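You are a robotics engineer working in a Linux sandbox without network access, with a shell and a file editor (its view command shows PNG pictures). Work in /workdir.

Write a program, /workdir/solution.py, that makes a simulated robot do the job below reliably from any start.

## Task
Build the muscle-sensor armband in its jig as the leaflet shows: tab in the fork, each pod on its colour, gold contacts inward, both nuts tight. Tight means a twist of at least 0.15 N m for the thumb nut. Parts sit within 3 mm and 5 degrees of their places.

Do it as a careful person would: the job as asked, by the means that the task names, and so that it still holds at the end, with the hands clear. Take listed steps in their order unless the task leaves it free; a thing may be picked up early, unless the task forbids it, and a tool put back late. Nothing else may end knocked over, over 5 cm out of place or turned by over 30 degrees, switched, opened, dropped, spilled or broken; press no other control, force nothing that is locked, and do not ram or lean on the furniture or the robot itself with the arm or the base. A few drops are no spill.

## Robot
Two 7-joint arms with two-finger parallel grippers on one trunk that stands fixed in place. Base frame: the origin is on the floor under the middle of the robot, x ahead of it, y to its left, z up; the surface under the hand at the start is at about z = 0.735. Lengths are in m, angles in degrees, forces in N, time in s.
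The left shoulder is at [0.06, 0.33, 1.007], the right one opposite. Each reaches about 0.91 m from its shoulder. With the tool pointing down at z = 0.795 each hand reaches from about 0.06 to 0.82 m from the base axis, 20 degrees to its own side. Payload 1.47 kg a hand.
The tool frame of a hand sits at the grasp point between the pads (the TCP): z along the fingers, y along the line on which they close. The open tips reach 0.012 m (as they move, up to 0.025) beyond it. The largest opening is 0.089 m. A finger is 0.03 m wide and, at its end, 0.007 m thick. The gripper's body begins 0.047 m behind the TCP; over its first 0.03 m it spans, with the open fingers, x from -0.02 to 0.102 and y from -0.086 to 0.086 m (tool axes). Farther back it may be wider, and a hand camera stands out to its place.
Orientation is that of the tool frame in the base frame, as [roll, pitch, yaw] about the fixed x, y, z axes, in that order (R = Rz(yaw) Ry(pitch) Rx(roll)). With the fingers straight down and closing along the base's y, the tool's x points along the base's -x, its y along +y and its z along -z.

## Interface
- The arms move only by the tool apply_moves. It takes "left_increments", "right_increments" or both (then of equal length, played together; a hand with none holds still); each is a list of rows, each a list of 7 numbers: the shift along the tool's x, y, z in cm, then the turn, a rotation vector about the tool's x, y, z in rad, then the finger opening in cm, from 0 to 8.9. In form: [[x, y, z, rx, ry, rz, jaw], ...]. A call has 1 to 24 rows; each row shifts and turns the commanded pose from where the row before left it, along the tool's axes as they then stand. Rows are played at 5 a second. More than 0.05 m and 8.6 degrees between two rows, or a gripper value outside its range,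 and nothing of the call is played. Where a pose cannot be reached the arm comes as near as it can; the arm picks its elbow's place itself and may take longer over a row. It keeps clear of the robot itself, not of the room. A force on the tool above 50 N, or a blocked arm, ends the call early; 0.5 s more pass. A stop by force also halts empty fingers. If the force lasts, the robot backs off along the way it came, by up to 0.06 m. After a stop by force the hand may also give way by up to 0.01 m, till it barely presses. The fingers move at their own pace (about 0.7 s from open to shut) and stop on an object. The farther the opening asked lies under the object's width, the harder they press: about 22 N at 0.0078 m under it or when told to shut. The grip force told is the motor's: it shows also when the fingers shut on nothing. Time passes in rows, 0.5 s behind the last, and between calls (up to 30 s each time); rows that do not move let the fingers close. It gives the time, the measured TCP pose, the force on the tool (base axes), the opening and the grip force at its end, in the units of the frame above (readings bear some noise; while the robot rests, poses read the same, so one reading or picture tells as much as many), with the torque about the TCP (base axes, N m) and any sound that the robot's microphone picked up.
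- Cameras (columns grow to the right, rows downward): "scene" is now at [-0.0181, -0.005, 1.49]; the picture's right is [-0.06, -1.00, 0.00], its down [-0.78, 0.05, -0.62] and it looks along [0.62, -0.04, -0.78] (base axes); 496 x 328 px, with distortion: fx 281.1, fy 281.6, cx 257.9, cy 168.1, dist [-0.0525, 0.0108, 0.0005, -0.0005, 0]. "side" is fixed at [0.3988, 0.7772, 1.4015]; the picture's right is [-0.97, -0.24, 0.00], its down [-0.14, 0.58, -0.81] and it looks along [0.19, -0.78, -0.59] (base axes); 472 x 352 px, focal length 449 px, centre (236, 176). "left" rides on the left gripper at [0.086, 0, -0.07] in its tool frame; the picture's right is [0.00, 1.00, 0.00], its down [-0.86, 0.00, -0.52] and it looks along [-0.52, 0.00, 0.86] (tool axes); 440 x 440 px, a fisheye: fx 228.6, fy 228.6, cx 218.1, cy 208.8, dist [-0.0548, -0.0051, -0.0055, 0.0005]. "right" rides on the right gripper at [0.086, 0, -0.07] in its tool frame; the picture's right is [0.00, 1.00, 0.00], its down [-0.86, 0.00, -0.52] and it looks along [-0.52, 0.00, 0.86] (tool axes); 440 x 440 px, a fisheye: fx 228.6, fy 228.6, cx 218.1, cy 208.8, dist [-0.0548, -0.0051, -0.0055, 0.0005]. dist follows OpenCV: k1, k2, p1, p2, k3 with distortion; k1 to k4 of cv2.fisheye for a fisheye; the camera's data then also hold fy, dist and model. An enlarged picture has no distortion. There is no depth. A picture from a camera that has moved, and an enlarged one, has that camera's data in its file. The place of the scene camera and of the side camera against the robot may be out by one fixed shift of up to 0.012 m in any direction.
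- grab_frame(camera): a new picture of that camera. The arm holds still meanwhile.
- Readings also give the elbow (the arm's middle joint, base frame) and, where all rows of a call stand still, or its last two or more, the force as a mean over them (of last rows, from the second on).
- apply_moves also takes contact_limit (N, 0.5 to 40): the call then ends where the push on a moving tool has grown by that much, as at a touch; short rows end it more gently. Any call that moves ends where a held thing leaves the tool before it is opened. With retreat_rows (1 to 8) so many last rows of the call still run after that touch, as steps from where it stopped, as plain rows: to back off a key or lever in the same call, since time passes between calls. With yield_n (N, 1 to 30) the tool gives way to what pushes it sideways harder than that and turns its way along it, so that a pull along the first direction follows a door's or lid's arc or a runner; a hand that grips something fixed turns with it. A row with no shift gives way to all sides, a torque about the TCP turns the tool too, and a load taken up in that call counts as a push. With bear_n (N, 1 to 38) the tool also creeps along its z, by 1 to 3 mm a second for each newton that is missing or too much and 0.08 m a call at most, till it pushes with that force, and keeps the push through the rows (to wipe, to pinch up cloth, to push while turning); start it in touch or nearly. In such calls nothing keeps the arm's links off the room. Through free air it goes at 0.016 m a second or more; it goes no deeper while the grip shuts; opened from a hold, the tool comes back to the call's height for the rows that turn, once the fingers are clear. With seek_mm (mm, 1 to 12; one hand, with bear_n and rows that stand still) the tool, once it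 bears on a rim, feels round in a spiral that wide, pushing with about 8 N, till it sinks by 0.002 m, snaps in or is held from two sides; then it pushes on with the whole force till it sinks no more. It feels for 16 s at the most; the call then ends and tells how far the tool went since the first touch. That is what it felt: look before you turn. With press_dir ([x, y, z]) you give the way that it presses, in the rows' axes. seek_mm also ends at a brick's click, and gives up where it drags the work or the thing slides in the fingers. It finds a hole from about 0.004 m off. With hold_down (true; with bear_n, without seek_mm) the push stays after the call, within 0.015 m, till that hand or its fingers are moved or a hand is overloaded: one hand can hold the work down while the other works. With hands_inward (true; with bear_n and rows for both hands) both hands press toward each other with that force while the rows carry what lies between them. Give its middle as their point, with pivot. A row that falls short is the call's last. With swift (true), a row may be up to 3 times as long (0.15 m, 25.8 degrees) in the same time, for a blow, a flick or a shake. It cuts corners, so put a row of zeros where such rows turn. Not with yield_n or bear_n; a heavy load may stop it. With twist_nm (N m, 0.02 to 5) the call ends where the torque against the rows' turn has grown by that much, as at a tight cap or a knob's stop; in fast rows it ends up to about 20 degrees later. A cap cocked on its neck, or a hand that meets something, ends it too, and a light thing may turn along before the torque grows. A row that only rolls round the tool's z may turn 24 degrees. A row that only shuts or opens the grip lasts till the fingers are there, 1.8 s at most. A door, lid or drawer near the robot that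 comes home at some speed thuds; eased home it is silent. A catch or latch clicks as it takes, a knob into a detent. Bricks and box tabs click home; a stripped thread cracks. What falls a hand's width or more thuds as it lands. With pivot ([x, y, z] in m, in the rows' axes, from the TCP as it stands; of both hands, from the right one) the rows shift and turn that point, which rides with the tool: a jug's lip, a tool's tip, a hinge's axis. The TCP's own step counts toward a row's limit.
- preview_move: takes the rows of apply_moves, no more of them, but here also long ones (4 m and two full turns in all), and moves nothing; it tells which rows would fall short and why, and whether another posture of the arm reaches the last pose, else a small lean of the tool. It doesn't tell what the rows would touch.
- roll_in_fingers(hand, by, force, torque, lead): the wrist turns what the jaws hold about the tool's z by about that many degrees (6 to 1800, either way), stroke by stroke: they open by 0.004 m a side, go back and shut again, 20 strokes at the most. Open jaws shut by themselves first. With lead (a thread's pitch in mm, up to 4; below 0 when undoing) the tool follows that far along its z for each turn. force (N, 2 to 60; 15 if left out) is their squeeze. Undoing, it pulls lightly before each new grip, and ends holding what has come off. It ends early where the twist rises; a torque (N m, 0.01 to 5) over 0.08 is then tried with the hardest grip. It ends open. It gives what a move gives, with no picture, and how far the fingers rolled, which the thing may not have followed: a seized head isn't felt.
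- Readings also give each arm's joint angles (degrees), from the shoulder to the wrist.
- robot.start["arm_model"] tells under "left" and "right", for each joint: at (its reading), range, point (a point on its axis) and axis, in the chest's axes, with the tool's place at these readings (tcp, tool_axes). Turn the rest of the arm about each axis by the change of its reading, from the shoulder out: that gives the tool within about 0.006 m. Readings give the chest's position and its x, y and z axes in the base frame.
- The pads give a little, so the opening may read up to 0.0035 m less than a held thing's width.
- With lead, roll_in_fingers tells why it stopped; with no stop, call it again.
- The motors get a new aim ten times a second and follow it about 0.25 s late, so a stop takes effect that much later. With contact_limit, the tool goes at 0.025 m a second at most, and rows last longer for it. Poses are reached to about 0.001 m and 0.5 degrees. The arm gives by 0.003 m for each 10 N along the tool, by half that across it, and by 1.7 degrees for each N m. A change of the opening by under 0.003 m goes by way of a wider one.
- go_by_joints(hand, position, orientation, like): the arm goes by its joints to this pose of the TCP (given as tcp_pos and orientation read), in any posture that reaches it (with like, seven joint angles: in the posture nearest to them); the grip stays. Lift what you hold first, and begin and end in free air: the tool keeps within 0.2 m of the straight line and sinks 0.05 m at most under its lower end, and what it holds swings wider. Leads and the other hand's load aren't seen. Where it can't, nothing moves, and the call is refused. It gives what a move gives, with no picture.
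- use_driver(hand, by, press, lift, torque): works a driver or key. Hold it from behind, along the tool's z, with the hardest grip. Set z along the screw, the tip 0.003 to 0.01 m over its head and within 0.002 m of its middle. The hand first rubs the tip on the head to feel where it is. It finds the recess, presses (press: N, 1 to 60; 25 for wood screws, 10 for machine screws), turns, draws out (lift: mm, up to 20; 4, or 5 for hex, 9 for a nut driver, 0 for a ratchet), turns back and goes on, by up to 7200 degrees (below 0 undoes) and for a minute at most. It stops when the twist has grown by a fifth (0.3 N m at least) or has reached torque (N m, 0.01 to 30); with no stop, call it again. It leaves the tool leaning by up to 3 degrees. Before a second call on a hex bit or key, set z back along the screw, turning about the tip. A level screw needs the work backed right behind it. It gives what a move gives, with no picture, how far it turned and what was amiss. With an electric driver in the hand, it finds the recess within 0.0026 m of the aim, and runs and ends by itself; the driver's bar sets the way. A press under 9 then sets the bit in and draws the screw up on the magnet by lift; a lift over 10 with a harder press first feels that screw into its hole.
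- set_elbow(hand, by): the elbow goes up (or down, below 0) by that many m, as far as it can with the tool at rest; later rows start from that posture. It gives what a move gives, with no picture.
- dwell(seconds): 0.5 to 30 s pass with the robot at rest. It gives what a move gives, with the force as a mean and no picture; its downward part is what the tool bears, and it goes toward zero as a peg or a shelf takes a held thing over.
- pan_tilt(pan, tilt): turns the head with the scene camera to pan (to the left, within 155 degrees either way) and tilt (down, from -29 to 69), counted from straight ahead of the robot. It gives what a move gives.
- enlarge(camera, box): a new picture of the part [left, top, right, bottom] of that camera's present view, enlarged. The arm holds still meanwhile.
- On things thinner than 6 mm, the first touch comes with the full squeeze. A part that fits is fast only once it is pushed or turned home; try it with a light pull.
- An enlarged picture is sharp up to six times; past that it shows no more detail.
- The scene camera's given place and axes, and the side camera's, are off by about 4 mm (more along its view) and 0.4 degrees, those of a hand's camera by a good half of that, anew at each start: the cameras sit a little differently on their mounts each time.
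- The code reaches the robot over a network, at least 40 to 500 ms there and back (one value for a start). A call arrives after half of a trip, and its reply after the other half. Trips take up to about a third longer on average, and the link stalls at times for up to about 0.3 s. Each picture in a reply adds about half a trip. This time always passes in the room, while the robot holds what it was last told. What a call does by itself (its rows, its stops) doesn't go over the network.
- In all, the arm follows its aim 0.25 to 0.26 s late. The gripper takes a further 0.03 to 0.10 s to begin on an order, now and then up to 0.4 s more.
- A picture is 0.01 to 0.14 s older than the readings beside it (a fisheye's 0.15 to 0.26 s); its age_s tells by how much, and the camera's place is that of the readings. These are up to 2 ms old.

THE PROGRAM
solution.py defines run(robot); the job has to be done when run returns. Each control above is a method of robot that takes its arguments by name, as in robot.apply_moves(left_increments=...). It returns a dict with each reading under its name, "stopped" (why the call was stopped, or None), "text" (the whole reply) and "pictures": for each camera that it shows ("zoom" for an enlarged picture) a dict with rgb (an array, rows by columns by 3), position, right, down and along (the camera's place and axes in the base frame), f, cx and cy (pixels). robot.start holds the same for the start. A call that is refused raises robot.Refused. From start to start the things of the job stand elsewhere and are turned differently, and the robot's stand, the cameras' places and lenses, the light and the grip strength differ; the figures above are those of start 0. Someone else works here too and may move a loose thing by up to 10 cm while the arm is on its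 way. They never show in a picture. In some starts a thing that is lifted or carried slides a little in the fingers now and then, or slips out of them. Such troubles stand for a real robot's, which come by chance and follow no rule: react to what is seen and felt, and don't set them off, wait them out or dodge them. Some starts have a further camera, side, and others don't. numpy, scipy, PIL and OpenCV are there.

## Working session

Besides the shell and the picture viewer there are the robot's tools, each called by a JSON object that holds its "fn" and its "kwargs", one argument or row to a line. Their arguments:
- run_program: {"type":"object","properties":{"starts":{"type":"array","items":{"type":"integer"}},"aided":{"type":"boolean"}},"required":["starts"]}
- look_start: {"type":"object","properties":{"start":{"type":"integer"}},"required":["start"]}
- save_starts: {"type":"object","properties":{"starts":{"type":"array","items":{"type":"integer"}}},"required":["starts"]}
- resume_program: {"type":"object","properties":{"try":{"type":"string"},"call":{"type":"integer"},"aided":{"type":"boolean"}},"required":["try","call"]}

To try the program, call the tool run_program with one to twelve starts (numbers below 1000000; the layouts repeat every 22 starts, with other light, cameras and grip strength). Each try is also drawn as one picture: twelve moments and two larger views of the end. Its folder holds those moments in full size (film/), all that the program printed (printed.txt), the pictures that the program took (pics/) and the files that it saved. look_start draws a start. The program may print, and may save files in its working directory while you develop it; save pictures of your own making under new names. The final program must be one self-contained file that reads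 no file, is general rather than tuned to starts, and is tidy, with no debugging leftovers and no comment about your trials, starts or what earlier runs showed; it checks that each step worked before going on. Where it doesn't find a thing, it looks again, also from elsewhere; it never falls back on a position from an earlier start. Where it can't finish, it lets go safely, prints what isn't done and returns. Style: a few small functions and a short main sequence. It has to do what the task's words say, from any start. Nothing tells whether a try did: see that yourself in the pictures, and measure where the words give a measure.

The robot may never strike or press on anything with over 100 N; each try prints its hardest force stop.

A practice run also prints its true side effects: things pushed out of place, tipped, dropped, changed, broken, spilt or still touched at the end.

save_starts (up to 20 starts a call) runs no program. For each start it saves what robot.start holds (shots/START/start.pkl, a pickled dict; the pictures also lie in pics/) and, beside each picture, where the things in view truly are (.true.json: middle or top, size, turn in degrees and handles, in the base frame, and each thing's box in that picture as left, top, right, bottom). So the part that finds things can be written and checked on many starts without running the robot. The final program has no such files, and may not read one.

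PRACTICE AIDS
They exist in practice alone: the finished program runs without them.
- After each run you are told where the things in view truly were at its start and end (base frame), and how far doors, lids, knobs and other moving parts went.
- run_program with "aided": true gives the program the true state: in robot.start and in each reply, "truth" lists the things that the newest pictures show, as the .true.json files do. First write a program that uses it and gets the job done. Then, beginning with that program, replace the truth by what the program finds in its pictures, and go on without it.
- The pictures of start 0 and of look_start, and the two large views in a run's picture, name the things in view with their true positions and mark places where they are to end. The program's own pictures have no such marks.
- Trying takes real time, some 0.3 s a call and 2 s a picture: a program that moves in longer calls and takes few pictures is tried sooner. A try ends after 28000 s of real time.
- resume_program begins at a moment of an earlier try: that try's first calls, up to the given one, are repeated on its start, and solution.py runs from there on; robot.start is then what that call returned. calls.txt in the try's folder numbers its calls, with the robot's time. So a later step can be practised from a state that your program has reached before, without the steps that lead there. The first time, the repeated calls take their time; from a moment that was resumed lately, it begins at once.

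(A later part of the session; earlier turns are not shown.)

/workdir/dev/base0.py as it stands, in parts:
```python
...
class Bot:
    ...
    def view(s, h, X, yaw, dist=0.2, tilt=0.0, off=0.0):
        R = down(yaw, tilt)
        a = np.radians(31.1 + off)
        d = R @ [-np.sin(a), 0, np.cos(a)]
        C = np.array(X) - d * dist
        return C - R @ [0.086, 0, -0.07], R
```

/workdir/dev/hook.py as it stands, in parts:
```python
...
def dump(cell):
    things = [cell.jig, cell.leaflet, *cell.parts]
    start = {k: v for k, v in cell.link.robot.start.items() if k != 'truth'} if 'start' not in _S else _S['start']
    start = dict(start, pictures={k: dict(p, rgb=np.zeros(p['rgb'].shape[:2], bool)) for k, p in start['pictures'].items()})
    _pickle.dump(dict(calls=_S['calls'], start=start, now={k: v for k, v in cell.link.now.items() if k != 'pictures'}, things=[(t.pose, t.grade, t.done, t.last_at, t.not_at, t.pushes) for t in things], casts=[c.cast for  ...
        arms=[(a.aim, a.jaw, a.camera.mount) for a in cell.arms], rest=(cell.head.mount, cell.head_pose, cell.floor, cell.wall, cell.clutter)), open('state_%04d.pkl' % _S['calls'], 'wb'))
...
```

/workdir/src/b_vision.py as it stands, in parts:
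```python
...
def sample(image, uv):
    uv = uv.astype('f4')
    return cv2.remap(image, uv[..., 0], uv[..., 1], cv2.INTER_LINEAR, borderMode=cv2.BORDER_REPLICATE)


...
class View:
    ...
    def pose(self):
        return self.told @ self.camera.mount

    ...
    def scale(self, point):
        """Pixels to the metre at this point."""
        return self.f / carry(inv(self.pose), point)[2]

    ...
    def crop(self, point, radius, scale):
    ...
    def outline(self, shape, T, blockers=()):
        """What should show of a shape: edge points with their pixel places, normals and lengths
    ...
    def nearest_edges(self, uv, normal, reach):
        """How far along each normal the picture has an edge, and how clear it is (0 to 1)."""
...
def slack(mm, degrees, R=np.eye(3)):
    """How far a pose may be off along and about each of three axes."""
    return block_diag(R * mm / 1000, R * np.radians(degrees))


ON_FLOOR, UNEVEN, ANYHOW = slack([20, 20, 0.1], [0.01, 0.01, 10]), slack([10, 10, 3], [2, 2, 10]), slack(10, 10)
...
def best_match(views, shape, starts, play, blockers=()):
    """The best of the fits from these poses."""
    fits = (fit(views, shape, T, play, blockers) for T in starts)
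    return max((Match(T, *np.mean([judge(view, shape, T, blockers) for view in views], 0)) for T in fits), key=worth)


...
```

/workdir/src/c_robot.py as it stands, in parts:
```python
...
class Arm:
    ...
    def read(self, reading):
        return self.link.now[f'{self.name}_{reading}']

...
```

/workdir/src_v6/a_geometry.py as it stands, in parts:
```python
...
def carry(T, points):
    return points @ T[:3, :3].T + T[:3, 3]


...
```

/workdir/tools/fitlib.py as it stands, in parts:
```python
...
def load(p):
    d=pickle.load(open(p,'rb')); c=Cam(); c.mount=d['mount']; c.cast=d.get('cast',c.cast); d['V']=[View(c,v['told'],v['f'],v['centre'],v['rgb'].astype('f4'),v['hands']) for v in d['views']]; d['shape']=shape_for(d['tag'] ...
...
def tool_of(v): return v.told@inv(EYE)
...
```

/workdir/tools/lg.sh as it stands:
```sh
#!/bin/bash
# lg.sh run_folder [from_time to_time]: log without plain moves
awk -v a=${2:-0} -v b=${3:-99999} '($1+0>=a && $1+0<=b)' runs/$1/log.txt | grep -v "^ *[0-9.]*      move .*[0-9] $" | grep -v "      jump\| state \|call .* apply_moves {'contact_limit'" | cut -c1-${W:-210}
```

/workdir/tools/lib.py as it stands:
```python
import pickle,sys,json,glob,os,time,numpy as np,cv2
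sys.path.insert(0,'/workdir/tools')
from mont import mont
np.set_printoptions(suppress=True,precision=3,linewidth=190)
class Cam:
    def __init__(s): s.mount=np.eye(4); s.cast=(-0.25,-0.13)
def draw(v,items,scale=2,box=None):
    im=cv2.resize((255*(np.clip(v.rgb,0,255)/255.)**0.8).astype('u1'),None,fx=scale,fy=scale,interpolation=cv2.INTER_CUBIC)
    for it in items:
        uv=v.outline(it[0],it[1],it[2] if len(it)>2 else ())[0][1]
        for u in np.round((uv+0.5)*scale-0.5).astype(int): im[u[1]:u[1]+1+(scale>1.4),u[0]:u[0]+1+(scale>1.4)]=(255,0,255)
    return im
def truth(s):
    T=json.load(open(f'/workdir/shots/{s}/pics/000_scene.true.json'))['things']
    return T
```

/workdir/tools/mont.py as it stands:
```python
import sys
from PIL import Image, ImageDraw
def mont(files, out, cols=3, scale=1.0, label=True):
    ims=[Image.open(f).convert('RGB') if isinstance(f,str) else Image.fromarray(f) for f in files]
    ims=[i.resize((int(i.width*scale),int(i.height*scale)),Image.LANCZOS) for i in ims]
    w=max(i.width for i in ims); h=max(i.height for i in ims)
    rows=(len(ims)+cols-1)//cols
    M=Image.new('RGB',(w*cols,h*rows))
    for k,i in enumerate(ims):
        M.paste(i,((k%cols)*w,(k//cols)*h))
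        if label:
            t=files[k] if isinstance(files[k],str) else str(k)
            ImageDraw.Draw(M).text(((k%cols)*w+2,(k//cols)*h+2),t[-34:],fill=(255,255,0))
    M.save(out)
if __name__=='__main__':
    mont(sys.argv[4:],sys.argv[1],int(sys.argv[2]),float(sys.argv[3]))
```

```bash
cd /workdir && ls runs/027_start33/ | grep -E 'o0(12|39|4[0-9]|50)' ; cat tools/fitlib.py; cat tools/t47.py; W=230 tools/lg.sh 027_start33 | grep -n -E 'red' | cut -c1-230 | head -40
```

```text
o012.pkl
o012_inspect_redpod.jpg
o039.pkl
o039_inspect_redpod.jpg
o040_survey.jpg
o041.pkl
o041_inspect_redpod.jpg
o042_survey.jpg
o043.pkl
o043_inspect_redpod.jpg
o044.pkl
o044_held_redpod.jpg
o045.pkl
o045_held_redpod.jpg
o046.pkl
o046_inspect_redpod.jpg
o047_survey.jpg
o048.pkl
o048_inspect_redpod.jpg
o049.pkl
o049_held_redpod.jpg
o050.pkl
o050_inspect_redpod.jpg
exec(open('tools/lib.py').read())
for f in sorted(glob.glob('src/*.py')): exec(open(f).read())
np.set_printoptions(precision=2)
SH={}
def shape_for(tag):
    name=tag.split('_',1)[1]
    if name not in SH: SH[name]={'pod ring':pod_ring_shape,'top ring':top_ring_shape}.get(name,nut_shape if 'nut' in name else lambda:pod_shape(name.split()[0]))()
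    return SH[name]
def load(p):
    d=pickle.load(open(p,'rb')); c=Cam(); c.mount=d['mount']; c.cast=d.get('cast',c.cast); d['V']=[View(c,v['told'],v['f'],v['centre'],v['rgb'].astype('f4'),v['hands']) for v in d['views']]; d['shape']=shape_for(d['tag']); return d
EYE=pose([0.086,0,-0.07],np.array([[0,1,0],[-0.8562,0,-0.5166],[-0.5166,0,0.8562]]).T)
def tool_of(v): return v.told@inv(EYE)
def dd(A,B): return np.r_[(A-B)[:3,3]*1000,np.degrees(rotvec(A[:3,:3]@B[:3,:3].T))]
# margin between the kept pose and its end-for-end flip
exec(open('tools/fitlib.py').read())
fs=sorted(f.split('_inspect')[0].split('_held')[0]+'.pkl' for f in glob.glob('runs/027*/o*pod.jpg')+glob.glob('runs/025*/o*pod.jpg'))
out={}
for f in fs[int(sys.argv[1])::2]:
    d=load(f); V,s,T,B=d['V'],d['shape'],d['T'],d['blockers']
    held='held' in d['tag']
    play=slack([4, 1.5, 4], [0.5, 3, 0.5], tool_of(V[0])[:3,:3]) if held else UNEVEN
    a=best_match(V,s,[T],play,B)
    if a.grade<0.55: continue
    b=best_match(V,s,[a.pose@s.flips[0]],play,B)
    out[f]=(d['tag'],a.pose,b.pose,a.merit,b.merit,a.grade,b.grade)
pickle.dump(out,open(f'v/flip{sys.argv[1]}.pkl','wb'))
8:  98.0   found red pod 0.77 (821.3 447.8 747.9|yaw 159.4 tilt 90.0)
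17:  98.0 SEEK red pod 0.7685795189362562 (821.3 447.8 747.9|yaw 159.4 tilt 90.0) []
18: 143.4   inspect red pod True o012 g0.83 m130 (820.5 447.7 748.8|yaw -141.5 tilt 89.8) d[-0.9 -0.1  0.8] r[-0.2  0.2 -0.3]  real 13
92: 575.2   plan red pod ('left', '(-18.2 -0.8 17.4|yaw 0.0 tilt 60.0)', 0.0168, '(837.7 444.5 766.9|yaw 172.0 tilt 29.8)') real 0.5
93: 575.2 TRANSFER red pod seat (820.5 447.7 748.8|yaw -141.5 tilt 89.8)
94: 594.5   inspect red pod True o039 g0.86 m88 (820.8 447.9 748.0|yaw -104.7 tilt 90.0) d[ 0.3  0.1 -0.7] r[-0.1 -0.2  0. ]  real 11
95: 594.5   plan red pod ('left', '(-18.2 -0.8 17.4|yaw 0.0 tilt 60.0)', 0.0168, '(838.0 444.7 766.2|yaw 172.0 tilt 30.0)') real 1.0
97: 604.4 TROUBLE the hand met something on its way to the red pod
98: 604.4 CLEAR the hand met something on its way to the red pod
101: 611.2   plan red pod ('left', '(-18.2 -0.8 17.4|yaw 0.0 tilt 60.0)', 0.0168, '(838.0 444.7 766.2|yaw 172.0 tilt 30.0)') real 1.1
102: 611.2 TRANSFER red pod seat (820.8 447.9 748.0|yaw -104.7 tilt 90.0)
103: 630.5   inspect red pod True o041 g0.85 m88 (820.4 447.7 748.4|yaw -131.4 tilt 89.9) d[-0.5 -0.2  0.4] r[ 0.1  0.1 -0. ]  real 12
104: 630.5   plan red pod ('left', '(-18.2 -0.8 17.4|yaw 0.0 tilt 60.0)', 0.0168, '(837.6 444.5 766.5|yaw 172.0 tilt 29.9)') real 1.4
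106: 640.8 TROUBLE the hand met something on its way to the red pod
107: 640.8 CLEAR the hand met something on its way to the red pod
110: 648.1   plan red pod ('left', '(-18.2 -0.8 17.4|yaw 0.0 tilt 60.0)', 0.0168, '(837.6 444.5 766.5|yaw 172.0 tilt 29.9)') real 0.7
111: 648.1 TRANSFER red pod seat (820.4 447.7 748.4|yaw -131.4 tilt 89.9)
112: 667.1   inspect red pod True o043 g0.86 m89 (820.9 447.7 748.3|yaw -123.8 tilt 89.9) d[ 0.5  0.  -0.1] r[ 0. -0.  0.]  real 10
113: 667.1   plan red pod ('left', '(-18.2 -0.8 17.4|yaw 0.0 tilt 60.0)', 0.0168, '(838.1 444.5 766.4|yaw 171.9 tilt 29.9)') real 1.9
114: 689.9    flipped red 0.77 45 -> 0.81 56
115: 689.9   measure red pod o044 g0.77 m45 g0.81 m56 (474.4 132.1 853.0|yaw -173.3 tilt 89.0) in tool d[-44.9   1.   24.7] r[  -0.7 -178.8    0.4] 
116: 697.6   measure red pod o045 g0.77 m70 (498.9 133.1 825.5|yaw 89.3 tilt 1.5) in tool d[-1.  -0.1  1.1] r[-0.6 -1.4  0.2] 
119: 721.1   inspect red pod True o046 g0.81 m87 (499.5 133.9 734.4|yaw 90.0 tilt 0.2) d[ 1.5 -0.1 -0.5] r[ 0.2  0.1 -0. ]  real 8
120: 721.1 RESULT red pod not seated (499.5 133.9 734.4|yaw 90.0 tilt 0.2)
123: 727.0   plan red pod ('left', '(4.0 -0.8 50.0|yaw 180.0 tilt 0.0)', 0.0168, '(500.4 137.7 784.4|yaw -90.0 tilt 0.2)') real 1.4
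124: 727.0 TRANSFER red pod seat (499.5 133.9 734.4|yaw 90.0 tilt 0.2)
125: 744.7   inspect red pod True o048 g0.79 m83 (499.5 133.9 735.3|yaw 90.3 tilt 0.3) d[-0.   0.   0.8] r[-0.4 -0.2  0.3]  real 9
126: 744.7   plan red pod ('left', '(4.0 -0.8 50.0|yaw 180.0 tilt 0.0)', 0.0168, '(500.1 138.1 785.3|yaw -89.7 tilt 0.3)') real 0.9
127: 763.4   measure red pod o049 g0.75 m65 (736.8 154.9 820.7|yaw -144.4 tilt 1.4) in tool d[-1.3  1.1  0.9] r[-0.4  1.5  0.1] 
130: 786.4   inspect red pod True o050 g0.81 m79 (736.9 156.4 743.8|yaw -144.3 tilt 0.2) d[ 0.1  0.  -0.1] r[ 0.2  0.1 -0.2]  real 12
131: 786.4 RESULT red pod done (736.9 156.4 743.8|yaw -144.3 tilt 0.2)
133: 794.4   pods pod 0.77/0.78 gre 0.70/0.93 yel 0.67/0.92 ora 0.69/0.85 red 0.60/0.90
145: 859.8   pods pod 0.76/0.70 gre 0.70/0.93 yel 0.65/0.92 ora 0.65/0.85 red 0.60/0.90 bla 0.88/0.88
156: 929.3   pods pod 0.76/0.70 gre 0.70/0.93 yel 0.66/0.92 ora 0.66/0.85 red 0.60/0.90 bla 0.89/0.88
167:1008.3   pods pod 0.76/0.70 gre 0.70/0.93 yel 0.65/0.92 ora 0.67/0.85 red 0.60/0.90 bla 0.89/0.88
185:1102.9   pods pod 0.76/0.70 gre 0.70/0.93 yel 0.65/0.92 ora 0.66/0.85 red 0.60/0.90 bla 0.90/0.88
196:1167.5   pods pod 0.75/0.64 gre 0.70/0.93 yel 0.65/0.92 ora 0.66/0.85 red 0.61/0.90 bla 0.88/0.88 whi 0.78/0.88
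208:1238.5   pods pod 0.72/0.56 gre 0.70/0.93 yel 0.63/0.92 ora 0.68/0.85 red 0.59/0.90 bla 0.88/0.88 whi 0.77/0.88 pur 0.79/0.88
220:1306.5   pods pod 0.69/0.49 gre 0.68/0.93 yel 0.63/0.92 ora 0.66/0.85 red 0.59/0.90 bla 0.89/0.88 whi 0.79/0.88 pur 0.85/0.88 blu 0.64/0.75
272:1737.9    call 787 apply_moves {'bear_n': 4, 'seek_mm': 4} stopped: stopped in row 1 (left hand): it sank and bears again, or is held from two sides; the commanded pose is now the measured one | left joints allow a turn about 
```

```bash
cd /workdir && cat tools/lib.py | head -40; cat > tools/t50.py <<'EOF'
# crops of the tenons with both hypotheses
exec(open('tools/fitlib.py').read())
rows=[]
for f in sys.argv[2:]:
    d=load(f); V,s,T,B=d['V'],d['shape'],d['T'],d['blockers']
    held='held' in d['tag']
    play=slack([4, 1.5, 4], [0.5, 3, 0.5], tool_of(V[0])[:3,:3]) if held else UNEVEN
    a=best_match(V,s,[T],play,B); b=best_match(V,s,[a.pose@s.flips[0]],play,B)
    print(f,'%.2f %.0f | %.2f %.0f'%(a.grade,a.merit,b.grade,b.merit),'scale %.0f'%V[0].scale(T[:3,3]))
    v=V[0].crop(carry(T,s.middle),0.036,1e5); k=420/v.rgb.shape[0]
    ims=[]
    for P in (None,a.pose,b.pose):
        im=cv2.resize((255*(np.clip(v.rgb,0,255)/255)**0.8).astype('u1'),(420,420),interpolation=cv2.INTER_CUBIC)
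        if P is not None:
            (_,uv,_,L),_,_=v.outline(s,P,B)
            for u in np.round((uv+0.5)*k-0.5).astype(int): im[u[1]:u[1]+2,u[0]:u[0]+2]=(0,255,255)
        ims.append(im)
    rows.append(np.hstack(ims))
cv2.imwrite(sys.argv[1],np.vstack(rows)[...,::-1])
EOF
OMP_NUM_THREADS=1 python3 tools/t50.py v/a.png runs/027_start33/o0{43,44,46,50}.pkl
```

```text
import pickle,sys,json,glob,os,time,numpy as np,cv2
sys.path.insert(0,'/workdir/tools')
from mont import mont
np.set_printoptions(suppress=True,precision=3,linewidth=190)
class Cam:
    def __init__(s): s.mount=np.eye(4); s.cast=(-0.25,-0.13)
def draw(v,items,scale=2,box=None):
    im=cv2.resize((255*(np.clip(v.rgb,0,255)/255.)**0.8).astype('u1'),None,fx=scale,fy=scale,interpolation=cv2.INTER_CUBIC)
    for it in items:
        uv=v.outline(it[0],it[1],it[2] if len(it)>2 else ())[0][1]
        for u in np.round((uv+0.5)*scale-0.5).astype(int): im[u[1]:u[1]+1+(scale>1.4),u[0]:u[0]+1+(scale>1.4)]=(255,0,255)
    return im
def truth(s):
    T=json.load(open(f'/workdir/shots/{s}/pics/000_scene.true.json'))['things']
    return T
runs/027_start33/o043.pkl 0.86 89 | 0.77 86 scale 6964
runs/027_start33/o044.pkl 0.81 56 | 0.77 44 scale 7166
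runs/027_start33/o046.pkl 0.81 87 | 0.85 80 scale 5291
runs/027_start33/o050.pkl 0.81 78 | 0.88 76 scale 6155
```

View /workdir/v/a.png

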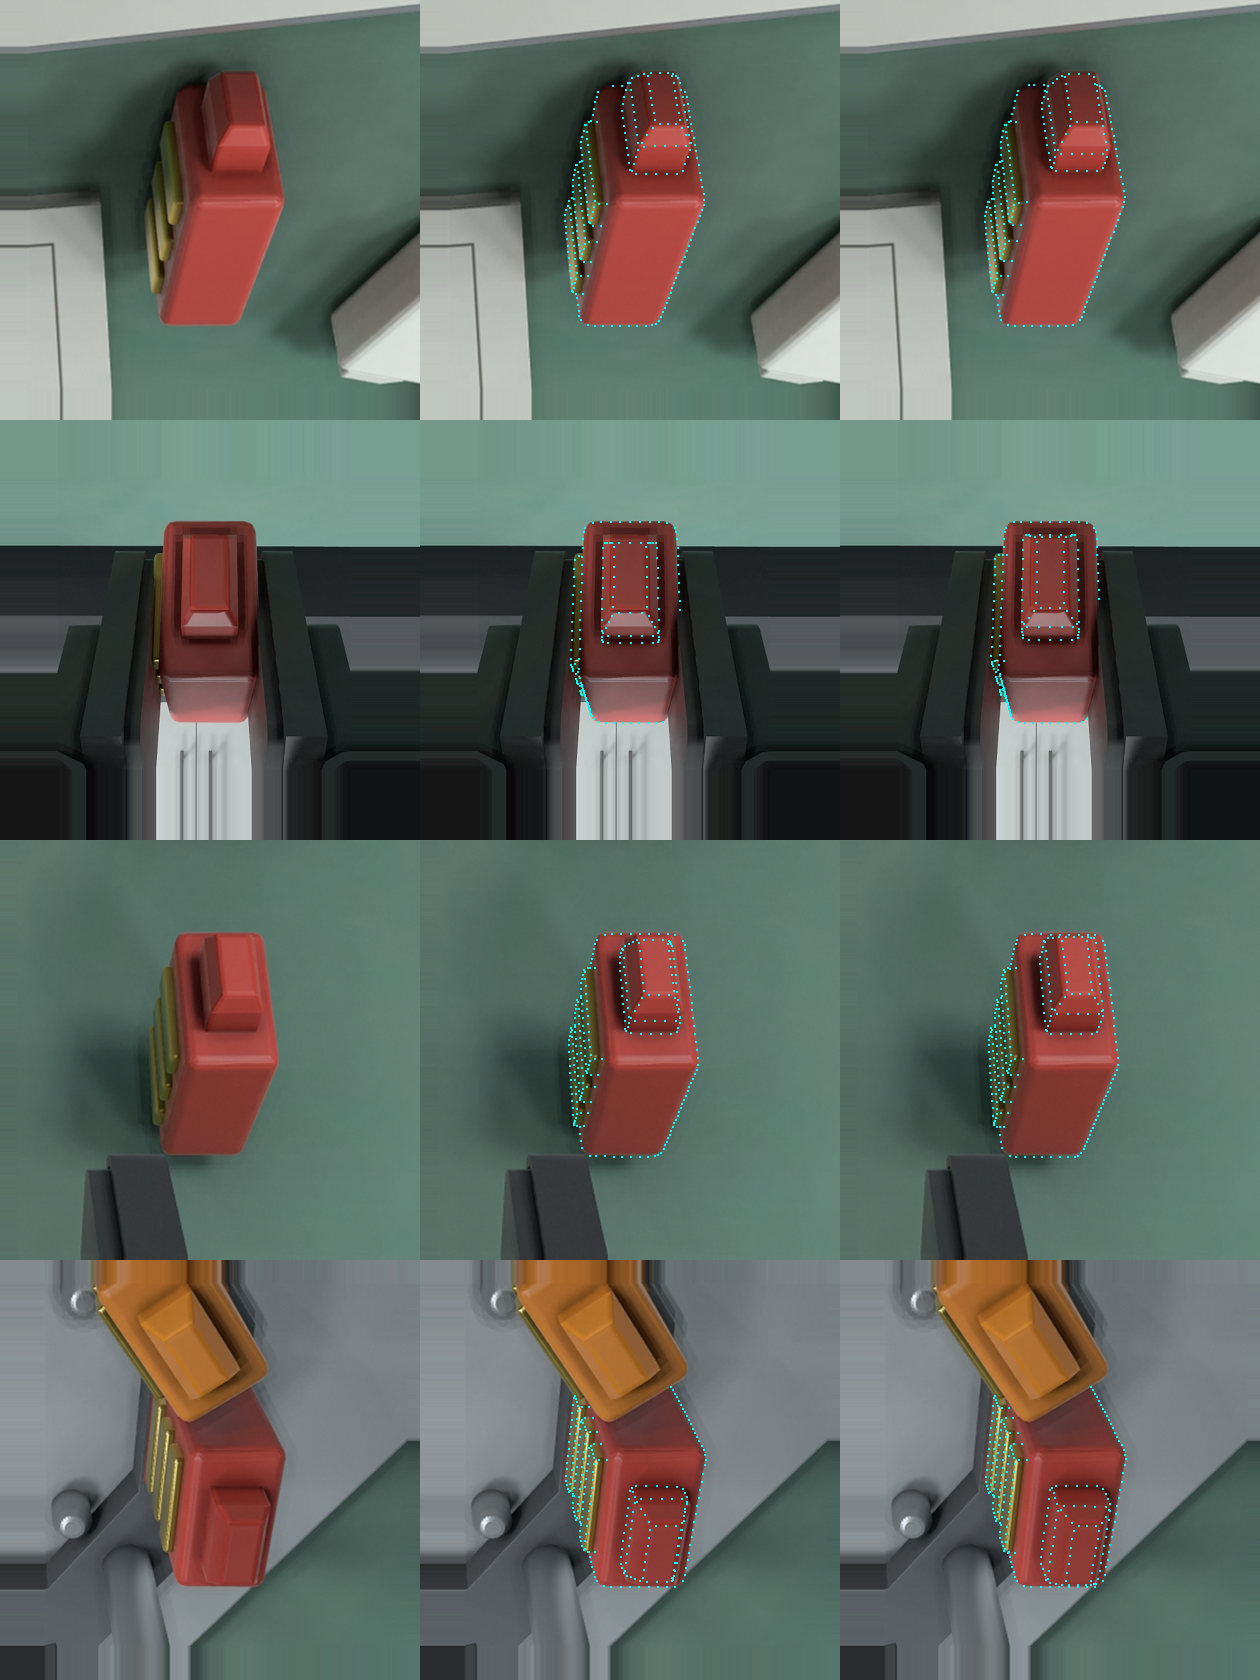

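```bash
cd /workdir && cat > tools/t51.py <<'EOF'
# cache cropped views for the tenon test
exec(open('tools/fitlib.py').read())
out={}
D=pickle.load(open(f'v/flip{sys.argv[1]}.pkl','rb'))
for f,(tag,A,Bp,*r) in D.items():
    d=load(f); s=d['shape']
    V=[v.crop(carry(A,s.middle),0.036,1e5) for v in d['V']]
    out[f]=dict(tag=tag,A=A,B=Bp,r=r,blockers=[b.astype('f4') for b in d['blockers']],mount=d['mount'],cast=d.get('cast'),views=[dict(told=v.told,f=v.f,centre=v.centre,hands=v.hands,table=v.table,rgb=np.clip(v.rgb,0,255).astype('u1')) for v in d['V']] and None)
pickle.dump(out,open(f'v/flipc{sys.argv[1]}.pkl','wb'))
EOF
cat > tools/t52.py <<'EOF'
exec(open('tools/fitlib.py').read())
D=pickle.load(open(f'v/flip{sys.argv[1]}.pkl','rb'))
def parts(view,s,T,B):
    (P,uv,normal,length),_,_=view.outline(s,T,B)
    z=P[:,2]*1000
    groups=dict(start=(abs(z-3)<0.01)|(abs(z-49.2)<0.01),tip=(z<0.01)|(z>53.99),slant=((z>0.01)&(z<2.99))|((z>49.21)&(z<53.99)))
    if not len(uv): return {k:(0,0,0) for k in groups}
    width = max(1.2, view.scale(T[:3, 3]) * 0.0004)
    off, clear = view.nearest_edges(uv, normal, round(2 * width))
    e=clear*np.exp(-(off/width)**2)
    # raw strength
    k=np.arange(-3,4); tone=cv2.GaussianBlur(view.tone,(0,0),0.8); side=normal[:,None,::-1]*[1,-1]
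    prof=sum(sample(tone,uv[:,None]+k[:,None]*normal[:,None]+a*side) for a in (-2,0,2))/3
    g=np.linalg.norm(prof[:,2:]-prof[:,:-2],axis=2).max(1)
    return {k:(length[m].sum(),length[m]@e[m],length[m]@np.log(g[m]+0.05)) for k,m in groups.items()}
out={}
for f,(tag,A,Bp,*r) in D.items():
    d=load(f); s,V,B=d['shape'],d['V'],d['blockers']
    out[f]=tag,r,[[parts(v,s,T,B) for v in V] for T in (A,Bp,A@s.flips[0],Bp@s.flips[0])]
pickle.dump(out,open(f'v/ten{sys.argv[1]}.pkl','wb'))
EOF
(OMP_NUM_THREADS=1 python3 tools/t52.py 0 & OMP_NUM_THREADS=1 python3 tools/t52.py 1; wait)
cat > tools/t53.py <<'EOF'
exec(open('tools/lib.py').read())
D={**pickle.load(open('v/ten0.pkl','rb')),**pickle.load(open('v/ten1.pkl','rb'))}
wrong=lambda f,t:('027_start33' in f and 'red' in t and 44<=int(f[-7:-4])<=50) or ('025_start14' in f and int(f[-7:-4]) in (50,52))
def mean(P,gs,k):
    L=sum(v[g][0] for v in P for g in gs); return sum(v[g][k] for v in P for g in gs)/(L+1e-6),L
for name,gs in (('start',['start']),('start+slant',['start','slant']),('all',['start','slant','tip'])):
  for k in (1,2):
    for mode in ('own','avg'):
        res={}
        for f,(tag,r,P) in D.items():
            m=[mean(p,gs,k)[0] for p in P]
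            e=m[0]-m[1] if mode=='own' else (m[0]+m[3]-m[1]-m[2])/2
            res[f]=e,tag,wrong(f,tag)
        line=''
        for kind in ('inspect','held'):
            e=np.array([v[0] for v in res.values() if kind in v[1] and not v[2]])
            line+=' %s neg %d/%d p1 %.2f p5 %.2f med %.2f |'%(kind[:4],(e<0).sum(),len(e),*np.percentile(e,[1,5,50]))
        print('%-12s'%name,k,mode,line,np.array([v[0] for f,v in sorted(res.items()) if v[2]]).round(2))
EOF
python3 tools/t53.py
```

```text
start        1 own  insp neg 5/554 p1 0.03 p5 0.14 med 0.35 | held neg 13/194 p1 -0.07 p5 -0.01 med 0.15 | [-0.17 -0.22 -0.01 -0.25 -0.33 -0.52 -0.26 -0.58]
start        1 avg  insp neg 5/554 p1 0.03 p5 0.14 med 0.33 | held neg 7/194 p1 -0.05 p5 0.03 med 0.17 | [-0.18 -0.24 -0.05 -0.2  -0.32 -0.5  -0.14 -0.57]
start        2 own  insp neg 3/554 p1 0.15 p5 0.36 med 0.93 | held neg 10/194 p1 -0.15 p5 0.01 med 0.41 | [-0.97 -0.2   0.08 -0.01 -0.37 -0.15 -0.21 -0.46]
start        2 avg  insp neg 3/554 p1 0.13 p5 0.33 med 0.94 | held neg 4/194 p1 -0.05 p5 0.13 med 0.47 | [-0.99 -0.27  0.16 -0.02 -0.37 -0.07 -0.24 -0.46]
start+slant  1 own  insp neg 4/554 p1 0.04 p5 0.12 med 0.31 | held neg 4/194 p1 -0.02 p5 0.07 med 0.23 | [-0.16 -0.21 -0.03 -0.27 -0.21 -0.45 -0.33 -0.42]
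start+slant  1 avg  insp neg 4/554 p1 0.04 p5 0.13 med 0.30 | held neg 4/194 p1 -0.02 p5 0.08 med 0.22 | [-0.17 -0.22 -0.1  -0.24 -0.21 -0.42 -0.24 -0.43]
start+slant  2 own  insp neg 2/554 p1 0.14 p5 0.30 med 0.71 | held neg 2/194 p1 0.02 p5 0.28 med 0.59 | [-0.73 -0.29 -0.05 -0.08 -0.39 -0.15 -0.4  -0.43]
start+slant  2 avg  insp neg 2/554 p1 0.12 p5 0.30 med 0.72 | held neg 1/194 p1 0.06 p5 0.29 med 0.74 | [-0.75 -0.34  0.01 -0.08 -0.41 -0.13 -0.4  -0.44]
all          1 own  insp neg 6/554 p1 -0.00 p5 0.06 med 0.22 | held neg 3/194 p1 -0.01 p5 0.04 med 0.21 | [-0.03 -0.08 -0.16 -0.08 -0.06 -0.29 -0.25 -0.23]
all          1 avg  insp neg 9/554 p1 -0.01 p5 0.06 med 0.21 | held neg 1/194 p1 0.01 p5 0.05 med 0.18 | [-0.03 -0.09 -0.21 -0.09 -0.05 -0.28 -0.21 -0.24]
all          2 own  insp neg 2/554 p1 0.08 p5 0.15 med 0.43 | held neg 3/194 p1 -0.01 p5 0.16 med 0.49 | [-0.35 -0.32 -0.07  0.09 -0.2  -0.09 -0.27 -0.29]
all          2 avg  insp neg 2/554 p1 0.07 p5 0.16 med 0.44 | held neg 3/194 p1 -0.04 p5 0.19 med 0.58 | [-0.36 -0.35 -0.05  0.11 -0.21 -0.08 -0.07 -0.3 ]
```

```bash
cd /workdir && cat >> tools/t53.py <<'EOF'
gs=['start','slant']
for f,(tag,r,P) in sorted(D.items()):
    m=[mean(p,gs,1) for p in P]; n=[mean(p,gs,2)[0] for p in P]
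    if m[0][0]-m[1][0]<0.06 or n[0]-n[1]<0.1: print(f[5:],tag,wrong(f,tag),'e %.2f-%.2f L %.0f %.0f log %.2f'%(m[0][0],m[1][0],m[0][1],m[1][1],n[0]-n[1]),np.round(r,2))
EOF
python3 tools/t53.py | tail -n +13
```

```text
025_start12/o056.pkl inspect_black pod False e 0.55-0.57 L 44 39 log 0.51 [89.73 77.81  0.79  0.81]
025_start13/o056.pkl held_green pod False e 0.68-0.63 L 31 24 log 0.58 [67.16 66.87  0.7   0.74]
025_start13/o108.pkl inspect_black pod False e 0.36-0.71 L 71 67 log -0.59 [151.93 165.9    0.67   0.73]
025_start13/o118.pkl held_black pod False e 0.46-0.47 L 25 23 log 0.02 [96.55 68.96  0.74  0.73]
025_start13/o136.pkl held_black pod False e 0.44-0.46 L 25 23 log -0.02 [92.09 65.87  0.73  0.72]
025_start14/o013.pkl inspect_yellow pod False e 0.73-0.50 L 41 49 log 0.06 [103.33  89.21   0.82   0.79]
025_start14/o050.pkl inspect_black pod True e 0.56-0.72 L 39 51 log -0.73 [67.56 77.28  0.77  0.76]
025_start14/o052.pkl inspect_black pod True e 0.46-0.67 L 50 43 log -0.29 [70.71 77.42  0.73  0.73]
025_start16/o030.pkl held_yellow pod False e 0.83-0.79 L 36 24 log 0.48 [62.08 41.11  0.65  0.82]
025_start16/o034.pkl held_yellow pod False e 0.64-0.58 L 29 19 log 0.37 [59.84 45.02  0.64  0.64]
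027_start17/o046.pkl inspect_white pod False e 0.53-0.59 L 64 48 log 0.42 [66.85 49.94  0.8   0.75]
027_start19/o046.pkl inspect_red pod False e 0.64-0.59 L 62 48 log 0.42 [71.05 56.43  0.81  0.81]
027_start29/o026.pkl inspect_white pod False e 0.46-0.44 L 51 39 log 0.76 [68.43 58.47  0.69  0.7 ]
027_start32/o079.pkl inspect_yellow pod False e 0.57-0.54 L 51 38 log 0.55 [83.62 75.5   0.79  0.83]
027_start32/o098.pkl inspect_white pod False e 0.24-0.26 L 41 48 log 0.27 [101.72  97.7    0.59   0.57]
027_start32/o116.pkl inspect_white pod False e 0.22-0.15 L 33 39 log -0.07 [86.21 83.73  0.59  0.58]
027_start33/o044.pkl held_red pod True e 0.87-0.90 L 30 23 log -0.05 [56.11 44.45  0.81  0.77]
027_start33/o045.pkl held_red pod True e 0.63-0.89 L 29 23 log -0.08 [69.09 48.16  0.77  0.73]
027_start33/o046.pkl inspect_red pod True e 0.62-0.83 L 50 39 log -0.39 [87.04 80.37  0.81  0.85]
027_start33/o048.pkl inspect_red pod True e 0.36-0.81 L 52 39 log -0.15 [82.61 80.61  0.78  0.86]
027_start33/o049.pkl held_red pod True e 0.44-0.76 L 31 20 log -0.40 [63.23 60.4   0.74  0.84]
027_start33/o050.pkl inspect_red pod True e 0.41-0.83 L 52 39 log -0.43 [78.32 76.14  0.81  0.88]
027_start33/o061.pkl held_white pod False e 0.30-0.49 L 26 24 log 0.80 [128.88 126.74   0.7    0.7 ]
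027_start33/o068.pkl held_white pod False e 0.22-0.66 L 25 25 log -1.07 [138.91 136.72   0.78   0.81]
```

```bash
cd /workdir && OMP_NUM_THREADS=1 python3 tools/t50.py v/a.png runs/025_start13/o108.pkl runs/027_start33/o0{61,68}.pkl runs/027_start17/o046.pkl; W=200 tools/lg.sh 027_start33 930 1170 | cut -c1-200
```

```text
runs/025_start13/o108.pkl 0.67 152 | 0.73 166 scale 5163
runs/027_start33/o061.pkl 0.70 129 | 0.70 127 scale 5398
runs/027_start33/o068.pkl 0.78 139 | 0.81 137 scale 6704
runs/027_start17/o046.pkl 0.80 67 | 0.75 50 scale 6032
 947.6   inspect white pod True o060 g0.87 m160 (525.1 133.6 744.5|yaw -90.1 tilt 89.6) d[-0.3 -0.1  0.6] r[-0.3 -0.5  0.1]  real 10
 947.6   plan white pod ('right', '(0.0 21.8 48.7|yaw 90.0 tilt 45.0)', 0.026, '(476.2 133.8 766.0|yaw 0.4 tilt 45.4)') real 2.7
 970.7   measure white pod o061 g0.70 m129 (489.5 214.1 823.6|yaw 89.9 tilt 11.9) in tool d[-2.3 -0.1  2.6] r[-0.  11.8 -0.1] 
 979.0   measure white pod o062 g0.46 m47 (514.2 213.7 842.5|yaw -89.6 tilt 89.8) in tool d[-2.   0.3  5.8] r[ 0.2 -0.1 -0.3] 
 991.5   lower: sunk 8.5 left -0.5 d[-0.2 -0.3 -0.5] r[ 0.1 -0.3 -0. ]
1003.0   inspect white pod True o063 g0.91 m171 (515.7 215.5 744.4|yaw -87.3 tilt 89.7) d[2.7 1.5 0.5] r[-0.3  0.2  2.7]  real 11
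1003.0 RESULT white pod not seated (515.7 215.5 744.4|yaw -87.3 tilt 89.7)
1008.3 survey o064 real 11 total 1273 cpu 160 rss 350
1008.3   pods pod 0.76/0.70 gre 0.70/0.93 yel 0.65/0.92 ora 0.67/0.85 red 0.60/0.90 bla 0.89/0.88
1008.3   plan white pod ('right', '(0.0 21.8 48.7|yaw 90.0 tilt 45.0)', 0.026, '(467.2 213.3 766.4|yaw 2.9 tilt 44.7)') real 0.9
1008.3 TRANSFER white pod seat (515.7 215.5 744.4|yaw -87.3 tilt 89.7)
1026.5   inspect white pod True o065 g0.90 m164 (515.9 215.6 744.2|yaw -87.3 tilt 89.6) d[ 0.2  0.2 -0.2] r[ 0.1 -0.6  0. ]  real 13
1026.5   plan white pod ('right', '(0.0 21.8 48.7|yaw 90.0 tilt 45.0)', 0.026, '(467.1 213.4 765.7|yaw 2.9 tilt 45.4)') real 1.3
1042.3    REFUSED go_by_joints was refused: it found no way there; nothing moved {'hand': 'right', 'position': [0.4825656854249495, 0.14943431457505132, 0.8725510957243356], 'orientation': [180.0, 45.
1051.5   measure white pod o066 g0.58 m97 (507.1 129.8 821.9|yaw 44.9 tilt 5.0) in tool d[-5.6  2.1  6.8] r[-0.1  5.1  0.2] 
1057.0    flipped white 0.67 121 -> 0.70 127
1057.0   measure white pod o067 g0.67 m121 g0.70 m127 (648.1 181.2 878.7|yaw -72.2 tilt 0.3) in tool d[-37.5  -0.1 -40.9] r[-115.6    0.1  137.8] 
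1067.0   measure white pod o068 g0.78 m138 (519.9 115.1 856.2|yaw -135.1 tilt 87.9) in tool d[ 1.9  1.4 -4.5] r[-0.1 -2.  -0. ] 
1072.1    flipped white 0.71 120 -> 0.83 134
1072.1   measure white pod o069 g0.71 m120 g0.83 m134 (499.2 161.6 852.0|yaw 0.6 tilt 86.8) in tool d[40.4  1.9 36. ] r[-124.6    0.4  129.6] 
1082.2   measure white pod o070 g0.65 m112 (497.2 133.9 823.4|yaw 45.0 tilt 3.9) in tool d[-0.7 -0.6  0.5] r[-0.5 -4.   0.4] 
1082.2 TROUBLE the white pod does not get to its place
1082.2 CLEAR the white pod does not get to its place
1095.9      move 532 right 1 {'step': 0.002, 'contact_limit': 3} (483.0 148.8 782.5|yaw 134.8 tilt 44.3) d[-0.1  0.3 13.1] r[ 0.1  0.2 -0. ] F [-0.3, -0.5, 1.1] gap 25.8 27.9 ey -0.08 q3 -0 q7 -54 STO
1102.9 survey o071 real 7 total 1387 cpu 170 rss 350
1102.9   found white pod 0.87 (498.4 133.7 734.9|yaw 45.1 tilt 0.0)
1102.9   pods pod 0.76/0.70 gre 0.70/0.93 yel 0.65/0.92 ora 0.66/0.85 red 0.60/0.90 bla 0.90/0.88
1102.9   plan white pod ('left', '(4.0 -0.8 50.0|yaw -0.0 tilt 0.0)', 0.0168, '(501.8 136.0 784.9|yaw 45.1 tilt 0.0)') real 1.2
1102.9 TRANSFER white pod seat (498.4 133.7 734.9|yaw 45.1 tilt 0.0)
1121.2   inspect white pod True o072 g0.83 m95 (498.0 134.2 735.5|yaw 44.6 tilt 0.1) d[-0.3  0.5  0.6] r[-0.1  0.1 -0.4]  real 9
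1121.2   plan white pod ('left', '(4.0 -0.8 50.0|yaw -0.0 tilt 0.0)', 0.0168, '(501.5 136.6 785.5|yaw 44.6 tilt 0.1)') real 0.6
1138.3   measure white pod o073 g0.81 m88 (656.1 181.3 820.8|yaw 107.6 tilt 1.0) in tool d[-1.4  0.4  1.2] r[0.1 1.3 0.1] 
1149.4   lower: sunk 13.6 left -0.6 d[ 0.5 -0.2 -0.6] r[ 0.   0.1 -0.1]
1149.4   pushed: left -0.6
1160.5   inspect white pod True o074 g0.79 m89 (655.8 183.4 743.8|yaw 108.1 tilt 0.4) d[ 0.5  0.4 -0. ] r[0.4 0.2 0.1]  real 10
1160.5 RESULT white pod done (655.8 183.4 743.8|yaw 108.1 tilt 0.4)
1167.5 survey o075 real 10 total 1451 cpu 178 rss 350
1167.5   pods pod 0.75/0.64 gre 0.70/0.93 yel 0.65/0.92 ora 0.66/0.85 red 0.61/0.90 bla 0.88/0.88 whi 0.78/0.88
1167.5   plan purple pod ('left', '(4.0 -0.8 50.0|yaw 180.0 tilt 0.0)', 0.0168, '(684.6 396.8 784.9|yaw -68.7 tilt 0.0)') real 0.6
1167.5 TRANSFER purple pod seat (685.3 392.8 734.9|yaw 111.3 tilt 0.0)
```

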